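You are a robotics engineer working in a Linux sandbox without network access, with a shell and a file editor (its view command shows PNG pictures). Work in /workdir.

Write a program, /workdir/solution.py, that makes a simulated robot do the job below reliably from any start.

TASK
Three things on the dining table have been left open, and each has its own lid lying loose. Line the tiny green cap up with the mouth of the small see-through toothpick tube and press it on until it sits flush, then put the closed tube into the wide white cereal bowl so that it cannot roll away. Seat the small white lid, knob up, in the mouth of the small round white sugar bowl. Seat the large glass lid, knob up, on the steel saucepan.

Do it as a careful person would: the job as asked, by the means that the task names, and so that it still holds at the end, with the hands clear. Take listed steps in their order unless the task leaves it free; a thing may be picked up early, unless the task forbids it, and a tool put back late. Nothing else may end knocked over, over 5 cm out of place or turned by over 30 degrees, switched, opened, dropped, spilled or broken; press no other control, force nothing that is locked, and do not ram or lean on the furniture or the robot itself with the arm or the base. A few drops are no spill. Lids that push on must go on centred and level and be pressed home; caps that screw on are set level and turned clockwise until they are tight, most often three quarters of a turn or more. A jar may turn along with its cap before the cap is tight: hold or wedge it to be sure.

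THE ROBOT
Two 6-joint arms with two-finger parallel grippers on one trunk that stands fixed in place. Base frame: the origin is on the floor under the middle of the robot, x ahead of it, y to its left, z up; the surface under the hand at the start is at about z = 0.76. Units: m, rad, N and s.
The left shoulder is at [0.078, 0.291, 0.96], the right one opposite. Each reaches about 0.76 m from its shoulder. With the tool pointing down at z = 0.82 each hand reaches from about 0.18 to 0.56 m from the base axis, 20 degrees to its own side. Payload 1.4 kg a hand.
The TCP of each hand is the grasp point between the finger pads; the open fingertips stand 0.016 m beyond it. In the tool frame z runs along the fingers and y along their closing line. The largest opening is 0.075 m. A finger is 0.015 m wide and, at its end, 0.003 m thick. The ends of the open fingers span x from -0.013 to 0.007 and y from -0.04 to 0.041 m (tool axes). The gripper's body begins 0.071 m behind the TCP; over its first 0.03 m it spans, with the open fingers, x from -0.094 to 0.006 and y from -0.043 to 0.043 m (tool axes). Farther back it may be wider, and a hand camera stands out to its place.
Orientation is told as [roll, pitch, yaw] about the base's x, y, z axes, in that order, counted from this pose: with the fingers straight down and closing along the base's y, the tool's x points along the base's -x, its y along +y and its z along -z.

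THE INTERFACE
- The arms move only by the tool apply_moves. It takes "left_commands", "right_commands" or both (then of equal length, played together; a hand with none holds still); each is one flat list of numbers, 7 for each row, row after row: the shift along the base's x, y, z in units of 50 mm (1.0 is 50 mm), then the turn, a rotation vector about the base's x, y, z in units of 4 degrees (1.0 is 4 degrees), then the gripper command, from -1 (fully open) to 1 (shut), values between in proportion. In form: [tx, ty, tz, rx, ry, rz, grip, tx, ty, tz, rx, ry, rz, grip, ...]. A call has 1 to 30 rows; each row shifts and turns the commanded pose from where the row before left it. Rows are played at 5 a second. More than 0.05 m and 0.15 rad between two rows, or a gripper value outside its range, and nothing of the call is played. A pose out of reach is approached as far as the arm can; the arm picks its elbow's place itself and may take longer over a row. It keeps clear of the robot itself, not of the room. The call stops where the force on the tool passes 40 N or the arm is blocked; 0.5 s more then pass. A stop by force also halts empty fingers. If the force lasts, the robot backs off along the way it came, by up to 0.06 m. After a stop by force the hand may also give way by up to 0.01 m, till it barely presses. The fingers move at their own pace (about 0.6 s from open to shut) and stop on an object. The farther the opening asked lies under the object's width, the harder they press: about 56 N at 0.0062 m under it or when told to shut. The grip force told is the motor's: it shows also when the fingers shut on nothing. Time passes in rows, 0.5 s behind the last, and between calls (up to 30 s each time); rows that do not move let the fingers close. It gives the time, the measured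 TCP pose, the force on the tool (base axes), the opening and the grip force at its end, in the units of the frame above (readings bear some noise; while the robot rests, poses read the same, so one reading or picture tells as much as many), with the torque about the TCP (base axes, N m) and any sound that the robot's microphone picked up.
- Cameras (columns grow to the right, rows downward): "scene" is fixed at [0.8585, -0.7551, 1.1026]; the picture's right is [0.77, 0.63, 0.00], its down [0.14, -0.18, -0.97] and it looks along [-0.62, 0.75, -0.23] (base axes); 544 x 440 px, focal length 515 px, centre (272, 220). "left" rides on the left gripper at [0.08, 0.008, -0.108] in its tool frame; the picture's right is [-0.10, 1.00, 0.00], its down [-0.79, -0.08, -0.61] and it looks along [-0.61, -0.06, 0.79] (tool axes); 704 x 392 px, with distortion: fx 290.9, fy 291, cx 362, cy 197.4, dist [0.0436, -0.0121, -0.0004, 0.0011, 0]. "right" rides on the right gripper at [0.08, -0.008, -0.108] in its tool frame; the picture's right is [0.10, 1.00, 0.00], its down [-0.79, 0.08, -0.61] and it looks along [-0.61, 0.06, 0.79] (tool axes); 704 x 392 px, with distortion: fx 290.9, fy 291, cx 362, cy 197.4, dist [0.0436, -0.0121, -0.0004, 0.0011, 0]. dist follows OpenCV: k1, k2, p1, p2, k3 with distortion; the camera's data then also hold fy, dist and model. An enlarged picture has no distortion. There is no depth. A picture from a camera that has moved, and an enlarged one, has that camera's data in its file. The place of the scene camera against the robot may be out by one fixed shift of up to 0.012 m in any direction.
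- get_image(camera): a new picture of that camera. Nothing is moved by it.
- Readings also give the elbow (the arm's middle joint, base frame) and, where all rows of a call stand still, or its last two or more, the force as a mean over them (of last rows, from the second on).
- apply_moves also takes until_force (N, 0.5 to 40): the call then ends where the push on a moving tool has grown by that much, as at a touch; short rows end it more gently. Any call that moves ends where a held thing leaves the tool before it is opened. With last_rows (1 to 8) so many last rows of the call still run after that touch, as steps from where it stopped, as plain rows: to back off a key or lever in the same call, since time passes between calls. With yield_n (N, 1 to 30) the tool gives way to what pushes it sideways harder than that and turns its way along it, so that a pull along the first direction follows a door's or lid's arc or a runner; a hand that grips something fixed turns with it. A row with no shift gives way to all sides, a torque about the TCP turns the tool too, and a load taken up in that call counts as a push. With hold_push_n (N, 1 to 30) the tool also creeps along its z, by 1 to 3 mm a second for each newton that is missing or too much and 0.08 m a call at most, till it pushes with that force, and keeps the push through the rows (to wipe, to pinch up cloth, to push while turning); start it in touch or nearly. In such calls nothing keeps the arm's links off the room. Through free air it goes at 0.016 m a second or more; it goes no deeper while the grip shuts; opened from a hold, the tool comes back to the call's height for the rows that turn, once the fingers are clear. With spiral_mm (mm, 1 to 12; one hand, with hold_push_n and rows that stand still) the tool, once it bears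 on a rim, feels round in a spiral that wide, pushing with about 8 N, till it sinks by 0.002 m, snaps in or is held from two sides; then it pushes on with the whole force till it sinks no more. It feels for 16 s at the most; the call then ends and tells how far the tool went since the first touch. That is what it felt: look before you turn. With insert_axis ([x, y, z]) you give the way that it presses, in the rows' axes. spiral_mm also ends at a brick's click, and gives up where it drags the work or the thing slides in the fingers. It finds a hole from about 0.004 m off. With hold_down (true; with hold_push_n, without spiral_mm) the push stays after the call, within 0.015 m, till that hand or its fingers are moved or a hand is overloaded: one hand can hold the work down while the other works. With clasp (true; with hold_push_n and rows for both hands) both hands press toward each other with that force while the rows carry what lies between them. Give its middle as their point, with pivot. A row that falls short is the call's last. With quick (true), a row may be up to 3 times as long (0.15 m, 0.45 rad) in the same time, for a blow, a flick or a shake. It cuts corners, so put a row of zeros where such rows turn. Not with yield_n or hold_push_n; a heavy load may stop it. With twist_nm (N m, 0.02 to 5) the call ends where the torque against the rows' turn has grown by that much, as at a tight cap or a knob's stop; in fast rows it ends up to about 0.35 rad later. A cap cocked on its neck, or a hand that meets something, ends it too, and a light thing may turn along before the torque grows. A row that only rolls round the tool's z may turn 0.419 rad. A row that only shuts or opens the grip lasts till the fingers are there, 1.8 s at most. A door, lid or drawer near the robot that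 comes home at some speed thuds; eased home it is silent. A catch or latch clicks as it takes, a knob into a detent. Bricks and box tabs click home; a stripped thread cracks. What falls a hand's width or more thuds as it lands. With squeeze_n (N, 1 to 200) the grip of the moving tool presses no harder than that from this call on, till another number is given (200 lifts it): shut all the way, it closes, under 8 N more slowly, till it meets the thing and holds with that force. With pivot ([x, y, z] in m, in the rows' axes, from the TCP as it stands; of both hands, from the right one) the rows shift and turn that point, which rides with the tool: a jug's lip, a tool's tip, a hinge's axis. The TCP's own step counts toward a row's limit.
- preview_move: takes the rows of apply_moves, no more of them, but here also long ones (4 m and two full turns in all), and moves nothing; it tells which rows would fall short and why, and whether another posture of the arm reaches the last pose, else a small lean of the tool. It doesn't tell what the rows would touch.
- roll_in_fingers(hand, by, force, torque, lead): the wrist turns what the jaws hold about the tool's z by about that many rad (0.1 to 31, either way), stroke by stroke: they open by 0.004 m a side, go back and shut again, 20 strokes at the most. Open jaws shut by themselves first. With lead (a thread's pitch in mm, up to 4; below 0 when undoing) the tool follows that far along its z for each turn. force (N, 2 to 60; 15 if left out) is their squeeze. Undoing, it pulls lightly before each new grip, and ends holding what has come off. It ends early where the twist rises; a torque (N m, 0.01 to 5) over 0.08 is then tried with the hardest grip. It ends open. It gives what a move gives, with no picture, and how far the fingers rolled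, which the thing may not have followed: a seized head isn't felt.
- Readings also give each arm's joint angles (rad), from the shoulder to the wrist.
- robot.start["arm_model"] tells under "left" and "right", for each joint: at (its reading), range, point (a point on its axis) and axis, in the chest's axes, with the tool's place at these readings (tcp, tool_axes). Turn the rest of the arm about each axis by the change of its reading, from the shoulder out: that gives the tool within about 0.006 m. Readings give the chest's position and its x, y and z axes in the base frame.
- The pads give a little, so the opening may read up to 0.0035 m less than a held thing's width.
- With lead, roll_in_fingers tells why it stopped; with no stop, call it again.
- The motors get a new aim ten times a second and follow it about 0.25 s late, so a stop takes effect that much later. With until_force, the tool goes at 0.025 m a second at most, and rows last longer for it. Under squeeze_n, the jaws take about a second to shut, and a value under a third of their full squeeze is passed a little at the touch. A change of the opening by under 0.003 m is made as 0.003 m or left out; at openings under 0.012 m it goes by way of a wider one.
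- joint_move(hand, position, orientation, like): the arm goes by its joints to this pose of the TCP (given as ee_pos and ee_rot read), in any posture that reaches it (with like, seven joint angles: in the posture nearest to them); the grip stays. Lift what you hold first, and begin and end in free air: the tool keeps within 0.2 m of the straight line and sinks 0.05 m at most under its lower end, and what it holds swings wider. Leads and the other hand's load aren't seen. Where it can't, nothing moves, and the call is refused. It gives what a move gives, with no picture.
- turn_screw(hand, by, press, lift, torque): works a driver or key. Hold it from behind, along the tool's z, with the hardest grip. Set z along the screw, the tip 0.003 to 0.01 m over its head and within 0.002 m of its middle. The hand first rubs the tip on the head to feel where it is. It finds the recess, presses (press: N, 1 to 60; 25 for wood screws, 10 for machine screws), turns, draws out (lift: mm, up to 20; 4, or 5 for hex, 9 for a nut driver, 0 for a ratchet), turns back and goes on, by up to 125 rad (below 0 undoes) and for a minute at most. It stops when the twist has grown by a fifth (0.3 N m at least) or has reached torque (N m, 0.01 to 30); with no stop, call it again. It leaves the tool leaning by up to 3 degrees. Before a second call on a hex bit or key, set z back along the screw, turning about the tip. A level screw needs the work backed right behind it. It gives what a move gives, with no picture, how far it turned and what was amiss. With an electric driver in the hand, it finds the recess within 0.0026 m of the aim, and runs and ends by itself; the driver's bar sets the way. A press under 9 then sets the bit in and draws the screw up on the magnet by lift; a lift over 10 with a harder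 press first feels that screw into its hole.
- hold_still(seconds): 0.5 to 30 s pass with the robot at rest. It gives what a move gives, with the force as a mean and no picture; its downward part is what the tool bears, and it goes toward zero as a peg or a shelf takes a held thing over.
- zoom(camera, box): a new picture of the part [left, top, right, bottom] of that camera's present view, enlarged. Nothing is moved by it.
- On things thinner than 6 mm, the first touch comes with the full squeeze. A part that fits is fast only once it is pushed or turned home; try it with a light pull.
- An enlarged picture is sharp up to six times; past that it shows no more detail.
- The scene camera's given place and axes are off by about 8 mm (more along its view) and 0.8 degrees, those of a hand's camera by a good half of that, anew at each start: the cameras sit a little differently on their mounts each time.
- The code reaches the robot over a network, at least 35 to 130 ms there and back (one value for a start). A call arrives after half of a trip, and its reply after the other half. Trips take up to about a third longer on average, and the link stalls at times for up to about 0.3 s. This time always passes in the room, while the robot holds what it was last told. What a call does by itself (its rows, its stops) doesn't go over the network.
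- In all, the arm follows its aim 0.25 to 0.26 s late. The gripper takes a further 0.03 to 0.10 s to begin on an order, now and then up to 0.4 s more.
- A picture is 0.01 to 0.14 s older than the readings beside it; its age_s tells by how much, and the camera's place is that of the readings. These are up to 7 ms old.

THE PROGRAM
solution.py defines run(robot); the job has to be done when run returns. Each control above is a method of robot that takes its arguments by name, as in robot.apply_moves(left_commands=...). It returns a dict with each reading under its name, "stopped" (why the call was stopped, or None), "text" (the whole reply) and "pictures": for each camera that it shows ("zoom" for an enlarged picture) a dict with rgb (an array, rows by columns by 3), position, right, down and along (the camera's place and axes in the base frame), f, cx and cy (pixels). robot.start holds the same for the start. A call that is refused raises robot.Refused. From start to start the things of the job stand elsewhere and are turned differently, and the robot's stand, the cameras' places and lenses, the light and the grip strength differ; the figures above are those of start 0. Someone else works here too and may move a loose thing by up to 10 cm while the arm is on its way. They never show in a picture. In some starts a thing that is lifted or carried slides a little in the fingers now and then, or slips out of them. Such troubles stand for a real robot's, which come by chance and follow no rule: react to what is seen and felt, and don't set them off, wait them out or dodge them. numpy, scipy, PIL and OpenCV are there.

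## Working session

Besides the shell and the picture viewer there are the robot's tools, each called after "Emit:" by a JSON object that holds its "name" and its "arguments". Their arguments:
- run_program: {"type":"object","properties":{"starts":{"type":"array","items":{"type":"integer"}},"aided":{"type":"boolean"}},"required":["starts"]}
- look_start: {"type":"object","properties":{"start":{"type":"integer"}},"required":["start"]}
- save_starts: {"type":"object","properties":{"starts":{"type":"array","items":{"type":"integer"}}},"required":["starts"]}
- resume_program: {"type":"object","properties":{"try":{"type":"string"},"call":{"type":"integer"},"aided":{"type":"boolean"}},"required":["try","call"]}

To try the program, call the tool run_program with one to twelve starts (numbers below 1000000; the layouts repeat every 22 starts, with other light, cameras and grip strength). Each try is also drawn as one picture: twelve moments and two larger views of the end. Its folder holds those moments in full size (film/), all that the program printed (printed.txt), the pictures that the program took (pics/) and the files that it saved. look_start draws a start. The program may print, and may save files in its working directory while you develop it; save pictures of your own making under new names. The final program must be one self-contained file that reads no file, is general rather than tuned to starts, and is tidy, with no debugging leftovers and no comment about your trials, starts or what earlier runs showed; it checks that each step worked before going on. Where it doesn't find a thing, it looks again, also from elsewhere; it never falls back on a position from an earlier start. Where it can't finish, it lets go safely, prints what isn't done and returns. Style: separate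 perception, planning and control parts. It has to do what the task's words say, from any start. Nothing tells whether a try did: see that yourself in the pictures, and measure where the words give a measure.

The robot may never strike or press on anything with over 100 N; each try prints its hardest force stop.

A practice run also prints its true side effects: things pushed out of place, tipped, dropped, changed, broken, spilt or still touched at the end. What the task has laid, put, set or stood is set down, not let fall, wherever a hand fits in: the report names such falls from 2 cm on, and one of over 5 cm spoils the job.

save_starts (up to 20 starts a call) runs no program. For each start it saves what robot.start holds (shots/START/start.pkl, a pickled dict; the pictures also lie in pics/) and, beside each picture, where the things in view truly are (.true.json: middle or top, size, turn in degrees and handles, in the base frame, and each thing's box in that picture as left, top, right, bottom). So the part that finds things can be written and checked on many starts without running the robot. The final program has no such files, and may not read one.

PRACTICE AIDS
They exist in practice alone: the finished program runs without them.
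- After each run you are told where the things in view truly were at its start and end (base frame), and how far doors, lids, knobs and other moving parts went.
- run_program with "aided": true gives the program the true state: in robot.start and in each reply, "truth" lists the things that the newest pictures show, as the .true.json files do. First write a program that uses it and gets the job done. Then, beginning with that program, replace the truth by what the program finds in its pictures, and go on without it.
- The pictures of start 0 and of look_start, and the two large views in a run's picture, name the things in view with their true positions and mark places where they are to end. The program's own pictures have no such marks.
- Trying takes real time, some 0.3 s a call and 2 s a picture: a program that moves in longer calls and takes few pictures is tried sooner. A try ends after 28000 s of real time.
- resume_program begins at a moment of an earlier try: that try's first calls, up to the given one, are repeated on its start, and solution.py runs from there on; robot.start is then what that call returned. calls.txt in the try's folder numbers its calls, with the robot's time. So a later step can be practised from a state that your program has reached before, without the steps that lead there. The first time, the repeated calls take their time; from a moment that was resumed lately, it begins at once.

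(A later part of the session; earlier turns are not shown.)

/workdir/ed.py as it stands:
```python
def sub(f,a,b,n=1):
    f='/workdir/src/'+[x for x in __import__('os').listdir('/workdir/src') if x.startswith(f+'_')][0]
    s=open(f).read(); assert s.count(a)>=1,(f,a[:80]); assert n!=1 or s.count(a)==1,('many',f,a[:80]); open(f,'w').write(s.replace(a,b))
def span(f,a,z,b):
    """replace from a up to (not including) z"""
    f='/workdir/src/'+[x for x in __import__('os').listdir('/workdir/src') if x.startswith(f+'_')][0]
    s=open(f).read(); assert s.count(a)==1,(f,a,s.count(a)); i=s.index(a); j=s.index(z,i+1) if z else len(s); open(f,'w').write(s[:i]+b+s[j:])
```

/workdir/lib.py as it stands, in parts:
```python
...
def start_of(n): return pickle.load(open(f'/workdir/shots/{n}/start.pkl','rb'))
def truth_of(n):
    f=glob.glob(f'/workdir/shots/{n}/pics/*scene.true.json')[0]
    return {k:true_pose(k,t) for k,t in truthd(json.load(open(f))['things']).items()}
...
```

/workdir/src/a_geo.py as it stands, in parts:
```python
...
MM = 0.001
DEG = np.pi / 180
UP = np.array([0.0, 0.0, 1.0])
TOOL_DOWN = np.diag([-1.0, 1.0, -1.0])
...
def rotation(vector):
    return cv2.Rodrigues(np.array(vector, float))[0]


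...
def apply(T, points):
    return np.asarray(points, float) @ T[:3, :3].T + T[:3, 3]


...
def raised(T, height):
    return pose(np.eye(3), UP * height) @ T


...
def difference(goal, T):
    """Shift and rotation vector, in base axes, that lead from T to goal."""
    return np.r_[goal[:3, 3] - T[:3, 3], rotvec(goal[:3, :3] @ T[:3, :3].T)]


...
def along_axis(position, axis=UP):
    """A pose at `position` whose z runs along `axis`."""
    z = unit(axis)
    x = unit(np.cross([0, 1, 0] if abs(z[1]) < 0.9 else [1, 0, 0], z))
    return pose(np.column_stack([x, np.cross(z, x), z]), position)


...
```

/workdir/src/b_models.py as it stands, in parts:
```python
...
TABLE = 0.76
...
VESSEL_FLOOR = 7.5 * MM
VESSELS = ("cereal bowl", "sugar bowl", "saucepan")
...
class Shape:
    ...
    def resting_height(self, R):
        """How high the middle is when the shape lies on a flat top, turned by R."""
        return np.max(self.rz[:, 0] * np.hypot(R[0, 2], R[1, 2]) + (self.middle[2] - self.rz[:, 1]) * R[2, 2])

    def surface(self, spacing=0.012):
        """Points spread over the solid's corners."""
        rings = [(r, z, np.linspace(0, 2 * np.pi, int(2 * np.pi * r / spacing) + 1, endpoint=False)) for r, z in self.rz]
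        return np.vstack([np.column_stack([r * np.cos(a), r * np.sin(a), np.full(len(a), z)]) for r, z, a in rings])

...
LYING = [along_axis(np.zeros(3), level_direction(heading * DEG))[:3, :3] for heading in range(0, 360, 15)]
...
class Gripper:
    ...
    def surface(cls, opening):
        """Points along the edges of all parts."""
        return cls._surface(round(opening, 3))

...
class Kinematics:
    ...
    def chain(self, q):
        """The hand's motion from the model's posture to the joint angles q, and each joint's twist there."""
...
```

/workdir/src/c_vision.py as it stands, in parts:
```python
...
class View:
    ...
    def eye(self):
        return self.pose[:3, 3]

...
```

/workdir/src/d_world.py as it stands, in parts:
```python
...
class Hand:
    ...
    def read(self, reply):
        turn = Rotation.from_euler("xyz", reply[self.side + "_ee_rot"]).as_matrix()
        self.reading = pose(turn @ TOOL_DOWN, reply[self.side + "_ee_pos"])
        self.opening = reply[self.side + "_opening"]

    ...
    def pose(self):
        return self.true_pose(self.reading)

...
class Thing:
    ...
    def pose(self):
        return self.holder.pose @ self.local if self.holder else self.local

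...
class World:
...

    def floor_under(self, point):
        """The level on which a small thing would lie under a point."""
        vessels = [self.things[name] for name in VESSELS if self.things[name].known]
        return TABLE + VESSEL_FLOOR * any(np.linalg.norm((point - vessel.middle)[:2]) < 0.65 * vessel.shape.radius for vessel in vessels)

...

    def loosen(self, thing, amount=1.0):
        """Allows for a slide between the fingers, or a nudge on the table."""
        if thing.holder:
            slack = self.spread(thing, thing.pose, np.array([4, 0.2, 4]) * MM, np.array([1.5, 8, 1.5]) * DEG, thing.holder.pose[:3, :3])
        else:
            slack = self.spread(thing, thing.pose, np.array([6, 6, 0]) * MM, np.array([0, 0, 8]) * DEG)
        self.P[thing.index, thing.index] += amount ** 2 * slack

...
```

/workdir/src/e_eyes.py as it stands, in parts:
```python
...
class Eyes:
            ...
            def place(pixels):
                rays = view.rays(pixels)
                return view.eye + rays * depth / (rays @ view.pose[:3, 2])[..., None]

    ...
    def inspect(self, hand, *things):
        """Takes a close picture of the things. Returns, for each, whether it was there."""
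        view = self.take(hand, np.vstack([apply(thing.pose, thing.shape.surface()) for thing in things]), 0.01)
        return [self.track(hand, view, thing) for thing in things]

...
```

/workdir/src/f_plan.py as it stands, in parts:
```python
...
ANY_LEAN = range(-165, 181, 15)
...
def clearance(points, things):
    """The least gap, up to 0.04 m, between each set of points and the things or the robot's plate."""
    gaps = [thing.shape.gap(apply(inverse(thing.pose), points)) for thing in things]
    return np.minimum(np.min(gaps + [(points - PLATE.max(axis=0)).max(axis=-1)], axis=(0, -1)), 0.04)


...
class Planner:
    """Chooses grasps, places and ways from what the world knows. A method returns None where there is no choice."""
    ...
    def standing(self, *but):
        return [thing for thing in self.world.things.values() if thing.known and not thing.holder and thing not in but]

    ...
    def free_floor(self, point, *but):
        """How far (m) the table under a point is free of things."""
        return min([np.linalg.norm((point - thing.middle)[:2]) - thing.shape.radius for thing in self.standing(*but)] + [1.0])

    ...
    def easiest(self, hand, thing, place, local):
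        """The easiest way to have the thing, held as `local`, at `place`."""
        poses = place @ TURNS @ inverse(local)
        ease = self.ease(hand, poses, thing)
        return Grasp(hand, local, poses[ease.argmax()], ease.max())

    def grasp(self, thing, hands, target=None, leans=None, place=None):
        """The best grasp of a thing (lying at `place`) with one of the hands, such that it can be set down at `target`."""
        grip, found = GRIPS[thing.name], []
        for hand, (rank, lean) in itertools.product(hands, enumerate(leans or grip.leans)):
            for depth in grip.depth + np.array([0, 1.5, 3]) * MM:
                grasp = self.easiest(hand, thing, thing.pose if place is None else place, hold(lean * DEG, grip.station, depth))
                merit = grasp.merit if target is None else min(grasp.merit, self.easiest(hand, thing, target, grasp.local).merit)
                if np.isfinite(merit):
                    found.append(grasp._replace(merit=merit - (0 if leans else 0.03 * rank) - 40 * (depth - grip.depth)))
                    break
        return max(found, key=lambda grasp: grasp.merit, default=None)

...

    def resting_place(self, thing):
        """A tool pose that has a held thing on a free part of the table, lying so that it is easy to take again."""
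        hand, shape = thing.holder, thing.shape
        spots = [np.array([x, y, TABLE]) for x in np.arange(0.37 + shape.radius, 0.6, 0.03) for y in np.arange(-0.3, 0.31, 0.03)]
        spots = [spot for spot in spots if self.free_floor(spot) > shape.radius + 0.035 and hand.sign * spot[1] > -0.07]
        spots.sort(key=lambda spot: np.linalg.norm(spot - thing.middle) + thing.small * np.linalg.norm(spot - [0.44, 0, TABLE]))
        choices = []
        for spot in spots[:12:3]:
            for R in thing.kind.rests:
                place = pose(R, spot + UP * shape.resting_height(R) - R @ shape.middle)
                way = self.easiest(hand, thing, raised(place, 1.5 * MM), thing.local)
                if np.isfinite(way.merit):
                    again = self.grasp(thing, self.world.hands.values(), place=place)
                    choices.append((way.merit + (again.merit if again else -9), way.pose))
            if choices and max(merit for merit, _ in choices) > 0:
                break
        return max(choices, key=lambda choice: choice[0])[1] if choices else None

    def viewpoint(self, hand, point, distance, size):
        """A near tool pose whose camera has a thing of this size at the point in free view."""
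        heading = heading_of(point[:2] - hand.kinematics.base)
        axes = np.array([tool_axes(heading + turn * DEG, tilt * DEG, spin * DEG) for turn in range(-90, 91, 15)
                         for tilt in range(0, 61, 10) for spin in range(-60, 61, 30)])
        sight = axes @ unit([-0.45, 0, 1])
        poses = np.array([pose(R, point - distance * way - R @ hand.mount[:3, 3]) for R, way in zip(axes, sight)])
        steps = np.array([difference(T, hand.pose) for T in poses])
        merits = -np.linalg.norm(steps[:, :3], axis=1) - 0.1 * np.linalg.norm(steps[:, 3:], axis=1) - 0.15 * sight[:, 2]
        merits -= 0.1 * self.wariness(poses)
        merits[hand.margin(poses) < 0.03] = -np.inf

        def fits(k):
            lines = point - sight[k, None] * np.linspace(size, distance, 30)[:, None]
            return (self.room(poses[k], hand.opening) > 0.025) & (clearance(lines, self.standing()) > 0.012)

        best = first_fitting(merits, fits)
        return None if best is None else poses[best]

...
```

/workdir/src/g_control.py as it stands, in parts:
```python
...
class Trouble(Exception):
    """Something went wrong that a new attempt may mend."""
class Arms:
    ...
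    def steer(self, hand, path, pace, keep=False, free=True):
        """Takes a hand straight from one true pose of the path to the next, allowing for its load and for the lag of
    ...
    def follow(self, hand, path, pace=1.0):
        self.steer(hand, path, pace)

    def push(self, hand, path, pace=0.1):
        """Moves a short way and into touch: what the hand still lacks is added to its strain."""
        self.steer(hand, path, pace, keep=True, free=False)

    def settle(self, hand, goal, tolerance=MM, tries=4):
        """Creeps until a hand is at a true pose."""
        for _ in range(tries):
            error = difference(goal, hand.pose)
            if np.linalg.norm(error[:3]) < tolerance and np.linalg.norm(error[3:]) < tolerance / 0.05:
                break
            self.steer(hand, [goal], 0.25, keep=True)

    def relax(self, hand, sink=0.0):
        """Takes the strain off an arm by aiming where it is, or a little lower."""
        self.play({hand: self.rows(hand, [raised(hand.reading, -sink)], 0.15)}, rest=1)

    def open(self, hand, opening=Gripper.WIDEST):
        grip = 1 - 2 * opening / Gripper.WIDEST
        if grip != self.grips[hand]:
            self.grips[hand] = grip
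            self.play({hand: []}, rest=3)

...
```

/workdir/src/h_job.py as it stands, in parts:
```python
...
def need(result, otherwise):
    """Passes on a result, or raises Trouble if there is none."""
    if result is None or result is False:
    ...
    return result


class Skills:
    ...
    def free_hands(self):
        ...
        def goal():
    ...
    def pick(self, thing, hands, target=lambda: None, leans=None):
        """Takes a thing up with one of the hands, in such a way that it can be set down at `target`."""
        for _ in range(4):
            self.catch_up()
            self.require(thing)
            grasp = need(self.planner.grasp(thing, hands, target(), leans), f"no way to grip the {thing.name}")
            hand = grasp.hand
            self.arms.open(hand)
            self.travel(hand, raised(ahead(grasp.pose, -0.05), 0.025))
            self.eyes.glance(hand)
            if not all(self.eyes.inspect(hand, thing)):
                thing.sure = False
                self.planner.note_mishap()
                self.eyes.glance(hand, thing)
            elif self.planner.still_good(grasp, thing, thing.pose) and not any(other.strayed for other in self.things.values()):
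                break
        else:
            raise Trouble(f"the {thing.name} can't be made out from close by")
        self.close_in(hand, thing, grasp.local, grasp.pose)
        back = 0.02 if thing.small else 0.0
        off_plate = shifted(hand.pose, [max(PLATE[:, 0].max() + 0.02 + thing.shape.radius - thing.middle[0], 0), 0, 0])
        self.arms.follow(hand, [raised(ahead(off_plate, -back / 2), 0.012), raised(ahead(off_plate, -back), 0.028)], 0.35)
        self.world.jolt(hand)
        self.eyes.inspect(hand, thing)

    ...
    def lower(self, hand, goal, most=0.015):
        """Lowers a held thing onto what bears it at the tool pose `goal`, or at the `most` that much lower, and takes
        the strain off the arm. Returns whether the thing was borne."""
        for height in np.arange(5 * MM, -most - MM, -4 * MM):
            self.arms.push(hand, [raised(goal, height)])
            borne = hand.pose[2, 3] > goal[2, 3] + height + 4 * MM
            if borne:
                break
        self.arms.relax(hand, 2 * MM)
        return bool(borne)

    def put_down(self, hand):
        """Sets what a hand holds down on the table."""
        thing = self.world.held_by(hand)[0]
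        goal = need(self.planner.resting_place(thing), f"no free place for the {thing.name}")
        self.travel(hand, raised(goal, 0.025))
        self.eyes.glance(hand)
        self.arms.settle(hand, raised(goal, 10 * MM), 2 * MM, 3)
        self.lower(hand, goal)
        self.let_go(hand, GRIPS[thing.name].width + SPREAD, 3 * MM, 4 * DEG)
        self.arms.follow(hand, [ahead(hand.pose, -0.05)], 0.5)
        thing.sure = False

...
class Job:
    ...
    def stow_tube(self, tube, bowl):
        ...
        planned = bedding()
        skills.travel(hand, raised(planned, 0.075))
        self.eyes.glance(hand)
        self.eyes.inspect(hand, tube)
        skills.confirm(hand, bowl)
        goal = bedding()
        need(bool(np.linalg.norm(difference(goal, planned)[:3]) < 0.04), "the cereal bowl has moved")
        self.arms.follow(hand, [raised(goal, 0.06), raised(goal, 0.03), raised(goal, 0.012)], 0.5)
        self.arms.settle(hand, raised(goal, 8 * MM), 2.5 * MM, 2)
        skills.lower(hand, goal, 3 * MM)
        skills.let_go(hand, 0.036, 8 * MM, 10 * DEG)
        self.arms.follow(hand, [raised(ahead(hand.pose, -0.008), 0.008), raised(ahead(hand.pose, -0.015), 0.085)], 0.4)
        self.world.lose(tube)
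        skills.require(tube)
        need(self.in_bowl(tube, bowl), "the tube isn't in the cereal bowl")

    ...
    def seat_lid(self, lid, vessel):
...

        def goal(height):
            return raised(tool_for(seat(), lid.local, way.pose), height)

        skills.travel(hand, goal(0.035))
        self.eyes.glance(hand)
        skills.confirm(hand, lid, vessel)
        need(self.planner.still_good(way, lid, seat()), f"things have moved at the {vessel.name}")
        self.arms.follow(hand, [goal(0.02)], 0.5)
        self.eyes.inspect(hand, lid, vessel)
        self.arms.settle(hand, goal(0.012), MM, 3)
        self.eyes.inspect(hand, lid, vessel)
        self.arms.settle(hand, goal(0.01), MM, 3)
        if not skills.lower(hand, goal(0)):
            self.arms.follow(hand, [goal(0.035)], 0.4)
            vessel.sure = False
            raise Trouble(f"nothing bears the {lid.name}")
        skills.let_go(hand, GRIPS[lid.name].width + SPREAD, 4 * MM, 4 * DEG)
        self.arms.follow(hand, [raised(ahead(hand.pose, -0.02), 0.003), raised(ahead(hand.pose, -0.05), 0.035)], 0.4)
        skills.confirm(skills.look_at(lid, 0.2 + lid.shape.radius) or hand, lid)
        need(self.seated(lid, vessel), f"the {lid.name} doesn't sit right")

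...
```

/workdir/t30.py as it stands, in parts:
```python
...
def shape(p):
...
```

```bash
cd /workdir && python3 - <<'EOF'
exec(open('ed.py').read())
span('d','    def floor_under(','    def loosen(','''    def vessel_under(self, point):
        vessels = [self.things[name] for name in VESSELS if self.things[name].known]
        return next((vessel for vessel in vessels
                     if np.linalg.norm((point - vessel.middle)[:2]) < 0.7 * vessel.shape.radius), None)

    def floor_under(self, point):
        """The level on which a small thing would lie under a point."""
        return TABLE + VESSEL_FLOOR * bool(self.vessel_under(point))

    def forget(self, thing):
        thing.holder, thing.local, thing.sure = None, None, False

    def lose(self, thing):
        """Forgets a thing that has fallen or may have been mistaken, but for the place under it. A lid is taken to have
        caught on the vessel under it."""
        under = thing.middle * [1, 1, 0]
        self.forget(thing)
        vessel, thing.last_seen = self.vessel_under(under), under + UP * (self.floor_under(under) + 0.011)
        if vessel and not thing.small:
            self.place(thing, along_axis(under + UP * (TABLE + vessel.shape.height - 4 * MM)), [8 * MM, 8 * MM, 3 * MM], 7 * DEG)
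            thing.sure, thing.last_seen = False, thing.middle

''')
span('g','    def settle(','    def relax(','''    def settle(self, hand, goal, tolerance=MM, tries=4, slack=0.0):
        """Creeps until a hand is at a true pose, or at most `slack` above or below it."""
        for _ in range(tries):
            near = raised(goal, np.clip(hand.pose[2, 3] - goal[2, 3], -slack, slack))
            error = difference(near, hand.pose)
            if np.linalg.norm(error[:3]) < tolerance and np.linalg.norm(error[3:]) < tolerance / 0.05:
                break
            self.steer(hand, [near], 0.25, keep=True)

''')
span('h','''        for height in np.arange(5 * MM, -most''','''        self.arms.relax(hand, 2 * MM)''','''        def height():
            return hand.pose[2, 3] - goal[2, 3]

        for step in np.arange(9 * MM, -most - MM, -4 * MM):
            if step < height() - 2 * MM or step < 0:
                self.arms.push(hand, [raised(goal, step)])
            borne = step < 0 and height() > step + 4 * MM
            if borne:
                break
''')
sub('h','''        self.arms.follow(hand, [goal(0.02)], 0.5)
        self.eyes.inspect(hand, lid, vessel)
        self.arms.settle(hand, goal(0.012), MM, 3)
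        self.eyes.inspect(hand, lid, vessel)
        self.arms.settle(hand, goal(0.01), MM, 3)
''','''        self.arms.follow(hand, [goal(0.025)], 0.5)
        for height in (0.018, 0.013):
            self.eyes.inspect(hand, lid, vessel)
            self.arms.settle(hand, goal(height), tries=1)
        self.arms.settle(hand, goal(0.013), 1.5 * MM, 3, slack=4 * MM)
''')
sub('h','self.arms.settle(hand, raised(goal, 10 * MM), 2 * MM, 3)','self.arms.settle(hand, raised(goal, 12 * MM), 2.5 * MM, 3, slack=3 * MM)')
sub('h','self.arms.settle(hand, raised(goal, 8 * MM), 2.5 * MM, 2)','self.arms.settle(hand, raised(goal, 10 * MM), 2.5 * MM, 2, slack=3 * MM)')
sub('h','''            grasp = need(self.planner.grasp(thing, hands, target(), leans), f"no way to grip the {thing.name}")
            hand = grasp.hand
''','''            grasp = self.planner.grasp(thing, hands, target(), leans)
            if not grasp:
                self.world.lose(thing)
                raise Trouble(f"no way to grip the {thing.name}")
            hand = grasp.hand
''')
EOF
grep -n "ANY_LEAN\|leans" src/[fh]_*.py | cut -c1-150
```

```text
src/f_plan.py:9:# How a thing is taken: the leans that suit its use (degrees, the best first), the gripped point along its axis, how far
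src/f_plan.py:11:Grip = namedtuple("Grip", "leans station depth width squeeze")
src/f_plan.py:19:ANY_LEAN = range(-165, 181, 15)
src/f_plan.py:27:    """A thing's pose in the tool frame. Its axis runs across the closing line and leans by `lean` from pointing at the
src/f_plan.py:123:    def grasp(self, thing, hands, target=None, leans=None, place=None):
src/f_plan.py:126:        for hand, (rank, lean) in itertools.product(hands, enumerate(leans or grip.leans)):
src/f_plan.py:131:                    found.append(grasp._replace(merit=merit - (0 if leans else 0.03 * rank) - 40 * (depth - grip.depth)))
src/h_job.py:114:    def pick(self, thing, hands, target=lambda: None, leans=None):
src/h_job.py:119:            grasp = self.planner.grasp(thing, hands, target(), leans)
src/h_job.py:182:                if self.world.held_by(hand) and not self.planner.grasp(thing, hands, leans=ANY_LEAN):
src/h_job.py:184:            self.pick(thing, self.free_hands(), leans=ANY_LEAN)
```

```bash
cd /workdir && python3 - <<'EOF'
exec(open('ed.py').read())
span('f','    def resting_place(','    def viewpoint(','''    def beds(self, thing, hands):
        """Poses on free parts of the table, nearest first, at which a thing can be let go, each with the pose that it
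        then comes to rest in: a small thing tips onto its side from a slant."""
        shape = thing.shape
        spots = [np.array([x, y, TABLE]) for x in np.arange(0.37 + shape.radius, 0.6, 0.03) for y in np.arange(-0.3, 0.31, 0.03)]
        spots = [spot for spot in spots if self.free_floor(spot, thing) > shape.radius + 0.035
                 and any(hand.sign * spot[1] > -0.07 for hand in hands)]
        spots.sort(key=lambda spot: np.linalg.norm(spot - thing.middle) + thing.small * 1.5 * np.linalg.norm(spot - [0.46, 0, TABLE]))
        for slants, spot in itertools.product(([0], [-18, 18]), spots[:12:3]):
            def standing_on_spot(R):
                return pose(R, spot + UP * shape.resting_height(R) - R @ shape.middle)

            yield [(raised(standing_on_spot(rotation(np.cross(R[:, 2], UP) * slant * DEG) @ R), 1.5 * MM), standing_on_spot(R))
                   for R in thing.kind.rests for slant in slants if not slant or abs(R[2, 2]) < 0.5]

    def better_bed(self, thing, hands):
        """Where one of the hands could lay a thing anew that can't be gripped for its use as it lies."""
        leans = [lean for lean in ANY_LEAN if self.grasp(thing, hands, leans=[lean])]
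        for release, rest in itertools.chain(*self.beds(thing, hands)):
            if leans and self.grasp(thing, hands, release, leans) and self.grasp(thing, self.world.hands.values(), place=rest):
                return release

    def resting_place(self, thing):
        """A tool pose that has a held thing on a free part of the table, lying so that it is easy to take again."""
        choices = []
        for beds in self.beds(thing, [thing.holder]):
            for release, rest in beds:
                way = self.easiest(thing.holder, thing, release, thing.local)
                if np.isfinite(way.merit):
                    again = self.grasp(thing, self.world.hands.values(), place=rest)
                    choices.append((way.merit + (again.merit if again else -9), way.pose))
            if choices and max(merit for merit, _ in choices) > 0:
                break
        return max(choices, key=lambda choice: choice[0])[1] if choices else None

''')
sub('f','''                merit = grasp.merit if target is None else min(grasp.merit, self.easiest(hand, thing, target, grasp.local).merit)
                if np.isfinite(merit):
''','''                merit = grasp.merit
                if target is not None and np.isfinite(merit):
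                    merit = min(merit, self.easiest(hand, thing, target, grasp.local).merit)
                if np.isfinite(merit):
''')
sub('f','ANY_LEAN = range(-165, 181, 15)','ANY_LEAN = range(-170, 181, 10)')
sub('h','''            self.pick(thing, self.free_hands(), leans=ANY_LEAN)
''','''            bed = self.planner.better_bed(thing, self.free_hands())
            self.pick(thing, self.free_hands(), lambda: bed, ANY_LEAN)
''')
EOF
cat > t36.py <<'EOF'
# planner on badly lying small things
exec(open('/workdir/lib.py').read())
from multiprocessing import Pool
def one(i):
    rng=np.random.default_rng(i); n=i%22; st=start_of(n); W=World(st); P=Planner(W); tr=truth_of(n); hs=list(W.hands.values())
    for k,T in tr.items(): W.rest(W.things[k],T,0.002)
    name=['cap','cap','cap','tube','closed tube'][i%5]; th=W.things[name]
    if name=='closed tube': W.forget(W.things['cap']); W.forget(W.things['tube'])
    R=[TOOL_DOWN,TOOL_DOWN,LYING[rng.integers(24)],LYING[rng.integers(24)] if i%2 else np.eye(3),LYING[rng.integers(24)]][i%5]
    while True:
        c=tr['cap' if name=='cap' else 'tube'][:3,3]*[1,1,0]+np.r_[rng.uniform(-.08,.08,2),TABLE+th.shape.resting_height(R)]
        W.rest(th,pose(R,c-R@th.shape.middle),0.002)
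        if clearance(apply(th.pose,th.shape.surface()),P.standing(th))>0.003: break
    t=time.process_time(); out=f'{n} {name} ax{R[:,2].round(1)} at{(c[:2]*1000).round()} free{P.free_floor(c,th)*1000:.0f}'
    for k in range(3):
        g=P.grasp(th,hs)
        if g: out+=' OK'; break
        bed=P.better_bed(th,hs); g=P.grasp(th,hs,bed,ANY_LEAN)
        if not g: out+=' NOGRASP'; break
        out+=f" relay({bed is not None},{np.degrees(np.arctan2(-g.local[0,2],-g.local[2,2])):.0f})"
        g.hand.reading=g.pose; W.place(th,th.pose,MM,DEG,g.hand); T=P.resting_place(th)
        if T is None: out+=' NOBED'; break
        Q=T@th.local; z=Q[:3,2]; Rn=Q[:3,:3] if abs(z[2])>0.9 else along_axis(np.zeros(3),z*[1,1,0])[:3,:3]
        c=apply(Q,th.shape.middle)*[1,1,0]+UP*(TABLE+th.shape.resting_height(Rn)); W.rest(th,pose(Rn,c-Rn@th.shape.middle),0.002); out+=f'z{z[2]:.1f}'
    return out+f' {time.process_time()-t:.0f}s'
with Pool(2) as Pl: R=Pl.map(one,range(int(sys.argv[1])))
print(len([r for r in R if 'relay' not in r and 'OK' in r]),'direct'); print('\n'.join(r for r in R if 'relay' in r or 'OK' not in r))
EOF
time python3 t36.py 60
```

```text
19 direct
0 cap ax[ 0.  0. -1.] at[363.  17.] free53 relay(True,140)z-0.3 OK 29s
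1 cap ax[ 0.  0. -1.] at[543. 162.] free22 NOGRASP 1s
3 tube ax[0.9 0.5 0. ] at[598.  12.] free10 relay(True,-110)z0.0 OK 1s
5 cap ax[ 0.  0. -1.] at[502. -44.] free50 relay(True,150)z-0.3 OK 12s
6 cap ax[ 0.  0. -1.] at[425. 119.] free75 relay(True,150)z-0.3 OK 19s
7 cap ax[ 0.9 -0.5  0. ] at[544.  96.] free28 relay(True,130)z0.0 OK 1s
8 tube ax[0. 0. 1.] at[546. -42.] free42 relay(True,40)z0.3 OK 25s
10 cap ax[ 0.  0. -1.] at[403. 243.] free72 relay(True,140)z-0.3 OK 19s
11 cap ax[ 0.  0. -1.] at[494. 159.] free10 NOGRASP 1s
12 cap ax[-0.9 -0.5  0. ] at[521. -60.] free6 NOGRASP 0s
13 tube ax[ 0.5 -0.9  0. ] at[ 450. -139.] free11 NOGRASP 1s
15 cap ax[ 0.  0. -1.] at[425. -83.] free42 relay(True,140)z-0.3 OK 20s
16 cap ax[ 0.  0. -1.] at[489. 125.] free33 relay(True,150)z-0.3 OK 9s
18 tube ax[0. 0. 1.] at[585. -36.] free24 relay(True,40)z0.3 OK 10s
20 cap ax[ 0.  0. -1.] at[494.  79.] free33 relay(True,140)z-0.3 OK 14s
21 cap ax[ 0.  0. -1.] at[534.  74.] free16 relay(False,170)z-1.0 relay(True,150)z-0.3 OK 28s
1 tube ax[-0.5 -0.9  0. ] at[541. -62.] free40 relay(True,-70)z0.0 OK 1s
3 cap ax[ 0.  0. -1.] at[505.  69.] free88 relay(True,140)z-0.3 OK 12s
4 cap ax[ 0.  0. -1.] at[458.  21.] free60 relay(True,140)z-0.3 OK 18s
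6 tube ax[0. 0. 1.] at[512.  92.] free11 relay(True,40)z0.3 OK 9s
8 cap ax[ 0.  0. -1.] at[489. -75.] free33 relay(True,140)z-0.3 OK 14s
9 cap ax[ 0.  0. -1.] at[528.  36.] free76 relay(True,150)z-0.3 OK 11s
11 tube ax[-0.9  0.5  0. ] at[615. -40.] free13 NOGRASP 0s
12 closed tube ax[1. 0. 0.] at[ 510. -142.] free26 NOGRASP 0s
13 cap ax[ 0.  0. -1.] at[335. -90.] free79 relay(True,140)z-0.3 OK 32s
14 cap ax[ 0.  0. -1.] at[434. 203.] free76 relay(True,140)z-0.3 OK 18s
16 tube ax[0. 0. 1.] at[460. 134.] free57 relay(True,-30)z0.3 OK 44s
18 cap ax[ 0.  0. -1.] at[581. 161.] free32 relay(True,140)z-0.3 OK 8s
19 cap ax[ 0.  0. -1.] at[490.  92.] free119 relay(True,150)z-0.3 OK 13s
20 cap ax[0.9 0.5 0. ] at[490. 197.] free56 relay(True,120)z0.0 OK 1s
1 cap ax[ 0.  0. -1.] at[642. 140.] free38 relay(True,140)z-0.3 OK 3s
2 cap ax[ 0.  0. -1.] at[382. 104.] free82 relay(True,140)z-0.3 OK 25s
3 cap ax[0.9 0.5 0. ] at[544.  27.] free30 NOGRASP 1s
4 tube ax[0. 0. 1.] at[515.   1.] free41 relay(True,40)z0.3 OK 31s
6 cap ax[ 0.  0. -1.] at[503. 148.] free58 relay(True,150)z-0.3 OK 9s
7 cap ax[ 0.  0. -1.] at[461.  96.] free68 relay(True,150)z-0.3 OK 16s
8 cap ax[ 1.  -0.3  0. ] at[512.  -7.] free84 relay(True,130)z-0.0 OK 1s
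11 cap ax[ 0.  0. -1.] at[505.  47.] free34 relay(True,150)z-0.3 OK 10s
12 cap ax[ 0.  0. -1.] at[373.  67.] free38 relay(True,140)z-0.3 OK 25s
13 cap ax[1.  0.3 0. ] at[455. -36.] free32 NOGRASP 0s
14 tube ax[0. 0. 1.] at[511.   8.] free40 relay(True,-40)z0.3 OK 33s
real	4m42.344s
user	8m35.592s
sys	0m9.999s
```

```bash
cd /workdir && ls && wc -l src/*.py && cat mkx.sh && cat mkf.py && cat exp/hooks.py && cat exp/faults.py
```

```text
ba.py
camerr.pkl
cat.py
crop.py
dev.py
ed.py
exp
lg
lib.py
log.txt
mk.sh
mkf.py
mkx.sh
mont.py
pics
replay.py
runs
shots
show.py
sm
solution.py
src
start0
t1.py
t10.py
t11.py
t12.py
t13.py
t14.py
t15.py
t16.py
t17.py
t18.py
t19.py
t2.py
t20.py
t21.py
t22.py
t23.py
t24.py
t25.py
t26.py
t27.py
t28.py
t29.py
t3.py
t30.py
t31.py
t32.py
t33.py
t34.py
t35.py
t36.py
t4.py
t5.py
t6.py
t7.py
t8.py
t9.py
tab.py
v
   128 src/a_geo.py
   264 src/b_models.py
   226 src/c_vision.py
   247 src/d_world.py
   256 src/e_eyes.py
   318 src/f_plan.py
   163 src/g_control.py
    86 src/geo.py
   479 src/h_job.py
   136 src/vis0.py
  2303 total
#!/bin/bash
# mkx.sh [extra files]: solution + logging hooks;  RES="'012_start3',41,'code'" for resuming
cd /workdir; (cat src/[a-h]_*.py "$@"; [ -n "$RES" ] && echo "RESUME=($RES)"; cat exp/hooks.py) > solution.py
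mkdir -p /tmp/smoke; cd /tmp/smoke; python3 -c "import runpy;runpy.run_path('/workdir/solution.py')" && echo built; python3 -m pyflakes /workdir/solution.py 2>/dev/null | grep -v "unused\|redefinition" | head
# mkf.py "start:thing:n" ... : writes exp/faults.py (dev only: lets go of a thing after the n-th move that follows its grip)
import sys,pickle
F={}
for a in sys.argv[1:]:
    n,th,k=a.split(':'); st=pickle.load(open(f'/workdir/shots/{n}/start.pkl','rb'))
    F[tuple(round(x,3) for x in list(st['left_ee_pos'])+list(st['right_ee_pos']))]=(th,int(k))
open('/workdir/exp/faults.py','w').write(f'''

LIMIT,TROUBLES=1000,9
_FAULTS={F!r}
_pl=Arms.play
def _play(s,tables,*a,**k):
    _pl(s,tables,*a,**k)
    if 'fault' not in _ST:
        here=np.r_[_ST['start']['left_ee_pos'],_ST['start']['right_ee_pos']]
        _ST['fault']=next((list(v) for key,v in _FAULTS.items() if np.abs(here-key).max()<0.002),None)
    f=_ST['fault']
    if f and s.world.things[f[0]].holder in tables and any(tables.values()):
        f[1]-=1; hand=s.world.things[f[0]].holder
        if f[1]==0:
            log('** DROP',f[0],mm(s.world.things[f[0]].middle)); print('dev drop',f[0],mm(s.world.things[f[0]].middle).round())
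            s.note(s.robot.apply_moves(**{{hand.side+'_commands':([0.0]*6+[-0.6])*4+([0.0]*6+[1.0])*6}})); s.check_loads()
Arms.play=_play
''')


import pickle, time, os, traceback, copy
np.set_printoptions(precision=4,suppress=True,linewidth=220)
_LOG=open('log.txt','w'); _REC=[]; _ST={'calls':0,'clock':0,'truth':{},'pic':None,'depth':0,'npic':0}; _STATES={}
def log(*a): print(f"[{_ST['calls']:3d} {_ST['clock']:5.1f}]",*a,file=_LOG,flush=True)
TN={'sugar bowl lid':'sugar lid','sugar bowl':'sugar bowl','toothpick tube':'tube','cereal bowl':'cereal bowl','saucepan lid':'glass lid','saucepan':'saucepan'}
def truthd(tr):
    return {('cap' if t['name']=='lid' and t['size'][0]<0.03 else TN.get(t['name'])):t for t in tr}
def mm(v): return np.round(np.asarray(v)*1000,1)
def deg(v): return np.round(np.degrees(v),1)
class Spy:
    def __init__(s,r):
        s.r=r; s.start=r.start; s.Refused=r.Refused
        if r.start.get('truth'): _ST['truth'].update(truthd(r.start['truth']))
    def __getattr__(s,name):
        f=getattr(s.r,name)
        def g(**k):
            try: r=f(**k)
            except s.Refused as e:
                log('   REFUSED',name,str(e)[:300]); raise
            if _ST['clock']>globals().get('LIMIT',560) or _ST.get('troubles',0)>globals().get('TROUBLES',4): log('DEV LIMIT'); print('dev limit'); raise SystemExit
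            _ST['calls']+=1; _ST['clock']=r.get('clock',_ST['clock'])
            if r.get('truth'): _ST['truth'].update(truthd(r['truth']))
            if r.get('pictures') and name in('zoom','get_image'): _ST['pic']=(_ST['calls'],list(r['pictures'])[0]); _ST['npic']+=1
            if name not in('zoom','get_image'):
                ex=[l for l in r['text'].split('\n') if not l.startswith(('left_','right_','clock','chest','truth','left joints allow','right joints allow'))]
                o={a:b for a,b in k.items() if not a.endswith('commands')}
                sides=[a[:-9] for a in k if a.endswith('commands')]
                log('   mv' if name=='apply_moves' else '   '+name,*[f"{d[0]}{len(k[d+'_commands'])//7} {mm(r[d+'_ee_pos']).round().astype(int)} F{np.round(r.get(d+'_mean force',r[d+'_ft_force']),0).astype(int)} o{r[d+'_opening']*1000:.1f}" for d in sides if d+'_ee_pos' in r],o or '',r.get('stopped') or '',[l[:400] for l in ex if l.strip() and l!=r.get('stopped')] or '')
            return r
        return g
def _state(W):
    return dict(P=W.P.astype(np.float32).copy(),hands={k:dict(offsets=h.offsets.copy(),play=h.play.copy(),mount=h.mount.copy(),reading=h.reading.copy(),opening=h.opening) for k,h in W.hands.items()},
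      things={k:(t.holder.side if t.holder else None,None if t.local is None else t.local.copy(),t.sure,t.last_seen) for k,t in W.things.items()})
_fits=[]; _fc=fit_contour
def fit_contour(*a,**k):
    r=_fc(*a,**k)
    if r: _fits.append(r)
    return r
_vi=View.__init__
def _vinit(s,p): _vi(s,p); s.pic=_ST['pic']
View.__init__=_vinit
def _err(thing):
    tr=_ST['truth'].get(thing.name)
    return f" err {mm(thing.middle-np.array(tr['centre'])+([0,0.083,0] if thing.name=='saucepan' else 0))}" if tr else ''
def _wrap(name):
    f=getattr(Eyes,name)
    def g(s,hand,view,thing,*a,**k):
        arg=thing; thing=getattr(arg,'thing',arg)
        before=_state(s.world); _fits.clear(); p0=thing.pose if thing.known else None; c0=hand.camera; t=time.process_time()
        res=f(s,hand,view,arg,*a,**k); ok=bool(res) or name=='_accept'
        fs=[arg.fit] if name=='_accept' else [res.fit] if name=='propose' and res else sorted(_fits,key=lambda f:-f.quality)
        if name=='track' and not ok and not fs: return res
        d=''
        if ok and p0 is not None and name=='track':
            a0=inverse(c0)@p0; a1=inverse(hand.camera)@thing.pose
            d=f"in {mm(apply(a1,thing.shape.middle)-apply(a0,thing.shape.middle))} {deg(angle_between(a0[:3,2],a1[:3,2]))}"
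        if ok and name!='propose': d+=f" at {mm(thing.middle).round().astype(int)}"+(f" ax {np.round(thing.axis,2)}" if thing.small or thing.holder or thing.axis[2]<0.9998 else '')+_err(thing)
        if ok and name=='propose': d+=f" at {mm(apply(res.resting,thing.shape.middle)).round().astype(int)}"
        log(f"#{len(_REC)} {name} {hand.side[0]} {thing.name} {'OK' if ok else 'MISS'} f{view.f[0]:.0f} q{np.round([x.quality for x in fs[:2]],2)} c{fs[0].coverage if fs else 0:.2f} {d}"+(f" {time.process_time()-t:.1f}s" if time.process_time()-t>1 else ''))
        _REC.append(dict(kind=name,side=hand.side,pic=view.pic,thing=thing.name,ok=ok,before=before,after=_state(s.world),args=(a,k),truth=copy.deepcopy(_ST['truth']),tips={h.side:n for h,n in s.tip_views.items()},
            fit=(inverse(view.pose)@fs[0].pose,fs[0].quality) if fs else None))
        return res
    setattr(Eyes,name,g)
for _n in ('track','_accept','propose'): _wrap(_n)
def _short(a):
    if isinstance(a,Thing): return a.name
    if isinstance(a,Hand): return a.side
    if isinstance(a,Grasp): return f"Grasp({a.hand.side} lean {np.degrees(np.arctan2(-a.local[0,2],-a.local[2,2])):.0f} {_short(a.pose)} m{a.merit:.2f})"
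    if isinstance(a,np.ndarray) and a.shape==(4,4): return f"T{mm(a[:3,3]).round().astype(int)}z{np.round(a[:3,2],2)}"
    if isinstance(a,np.ndarray) and a.ndim==1: return str(np.round(a,3))
    if isinstance(a,(list,tuple)) or isinstance(a,np.ndarray): return '['+','.join(_short(x) for x in list(a)[:4])+']'
    if isinstance(a,float): return f'{a:.4f}'
    return '' if callable(a) else str(a)[:40]
def _trace(cls,name,result=False,save=False):
    f=getattr(cls,name)
    def g(s,*a,**k):
        if save: _save(name)
        if not result: log('>>',name,*map(_short,a))
        t=time.process_time()
        try: r=f(s,*a,**k)
        except Trouble as e:
            if not getattr(e,'logged',0): log('!! TROUBLE in',name,e); e.logged=1; _ST['troubles']=_ST.get('troubles',0)+(4 if isinstance(e,Missing) else 1)
            raise
        if result: log('==',name,*map(_short,a[:2]),'->',_short(r),f'{time.process_time()-t:.1f}s' if time.process_time()-t>1 else '')
        return r
    setattr(cls,name,g)
def _save(tag):
    x=_ST['job']
    _STATES[_ST['calls']]=dict(tag=tag,state=_state(x.world),P=x.world.P.copy(),aims={h.side:T for h,T in x.arms.aims.items()},grips={h.side:g for h,g in x.arms.grips.items()},tips={h.side:n for h,n in x.eyes.tip_views.items()},snapped=x.arms.snapped)
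for _c,_ns,_kw in ((Skills,'locate look_at close_in put_down let_go',{}),(Skills,'pick',dict(save=1)),(Capping,'fetch_both line_up hook slide_on press_home',dict(save=1)),(Job,'survey stow_tube seat_lid',dict(save=1)),
    (Capping,'rim',dict(result=1)),(Skills,'lower',dict(result=1)),(Eyes,'cap_gap',dict(result=1)),(Arms,'press_together',dict(result=1)),(Planner,'meeting bedding resting_place viewpoint',dict(result=1))):
    for _n in _ns.split():
        if hasattr(_c,_n): _trace(_c,_n,**_kw)
_st=Arms.steer
def _steer(s,hand,path,*a,**k): _ST['goal']=(hand,path[-1]); return _st(s,hand,path,*a,**k)
Arms.steer=_steer
_nt=Arms.note
def _note(s,reply):
    _nt(s,reply); g=_ST.pop('goal',None)
    if g:
        e=difference(g[0].pose,g[1])
        if np.linalg.norm(e[:3])<0.03: _LOG.seek(_LOG.tell()-1); print(f" off {mm(e[:3])} {deg(np.linalg.norm(e[3:]))}",file=_LOG,flush=True)
Arms.note=_note
_sd=Job.seated
def _seated(lid,v,*a):
    r=_sd(lid,v,*a)
    if lid.sure and v.known and not lid.holder and np.linalg.norm(lid.middle-v.middle)<0.08: log('== seated',lid.name,r,mm(lid.pose[:3,3]-ahead(v.pose,SEATS[lid.name])[:3,3]),deg(angle_between(lid.axis,v.axis)))
    return r
Job.seated=staticmethod(_seated)
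_cg=Eyes.cap_gap
def _capgap(s,hand,th):
    before=_state(s.world); _fits.clear(); r=_cg(s,hand,th); log(f'#{len(_REC)} gapfits',np.round([f.quality for f in _fits],2),[mm((inverse(f.pose)@_fits[0].pose)[2,3]).item() for f in _fits[1:]])
    _REC.append(dict(kind='gap',side=hand.side,pic=_ST['pic'],thing=th.name,ok=True,before=before,after=before,args=((),{}),truth=copy.deepcopy(_ST['truth']),tips={h.side:n for h,n in s.tip_views.items()},fit=None)); return r
Eyes.cap_gap=_capgap
RESUME=globals().get('RESUME')
_ji=Job.__init__
def _jinit(s,robot):
    if RESUME:
        R=pickle.load(open(f'/workdir/runs/{RESUME[0]}/rec.pkl','rb')); robot.start=R['start']
    _ji(s,robot); _ST['job']=s; _ST['start']=dict(robot.start)
    if RESUME:
        d=R['states'][RESUME[1]]; W=s.world; W.P=d['P']; _ST['calls']=RESUME[1]
        for k,h in W.hands.items():
            for a,b in d['state']['hands'][k].items(): setattr(h,a,b)
            s.arms.aims[h]=d['aims'][k]; s.arms.grips[h]=d['grips'][k]; s.eyes.tip_views[h]=d['tips'][k]
        for k,(hs,l,su,ls) in d['state']['things'].items(): t=W.things[k]; t.holder=W.hands[hs] if hs else None; t.local=l; t.sure=su; t.last_seen=ls
        s.arms.snapped=d['snapped']
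        s.survey=lambda: exec(RESUME[2],globals(),dict(job=s,skills=s.skills,things=s.things))
Job.__init__=_jinit
_run=run
def run(robot):
    try: _run(Spy(robot))
    except SystemExit: pass
    except Exception: log(traceback.format_exc()); print(traceback.format_exc()[-700:])
    finally:
        log('END pics',_ST['npic'],'cpu',round(time.process_time()))
        pickle.dump(dict(rec=_REC,start=_ST.get('start'),states=_STATES),open('rec.pkl','wb'))


LIMIT,TROUBLES=1000,9
_FAULTS={(0.288, 0.167, 1.02, 0.273, -0.45, 1.017): ('cap', 1), (0.303, 0.136, 1.02, 0.27, -0.453, 1.016): ('tube', 1), (0.284, 0.177, 1.019, 0.261, -0.083, 1.019): ('cap', 3), (0.252, 0.107, 1.019, 0.272, -0.447, 1.017): ('tube', 2), (0.303, 0.14, 1.02, 0.27, -0.45, 1.018): ('closed tube', 1), (0.271, 0.05, 1.02, 0.229, -0.498, 1.017): ('cap', 5), (0.282, 0.175, 1.019, 0.264, -0.066, 1.019): ('sugar lid', 2), (0.294, 0.155, 1.019, 0.282, -0.435, 1.018): ('glass lid', 2)}
_pl=Arms.play
def _play(s,tables,*a,**k):
    _pl(s,tables,*a,**k)
    if 'fault' not in _ST:
        here=np.r_[_ST['start']['left_ee_pos'],_ST['start']['right_ee_pos']]
        _ST['fault']=next((list(v) for key,v in _FAULTS.items() if np.abs(here-key).max()<0.002),None)
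    f=_ST['fault']
    if f and s.world.things[f[0]].holder in tables and any(tables.values()):
        f[1]-=1; hand=s.world.things[f[0]].holder
        if f[1]==0:
            log('** DROP',f[0],mm(s.world.things[f[0]].middle)); print('dev drop',f[0],mm(s.world.things[f[0]].middle).round())
            s.note(s.robot.apply_moves(**{hand.side+'_commands':([0.0]*6+[-0.6])*4+([0.0]*6+[1.0])*6})); s.check_loads()
Arms.play=_play
```

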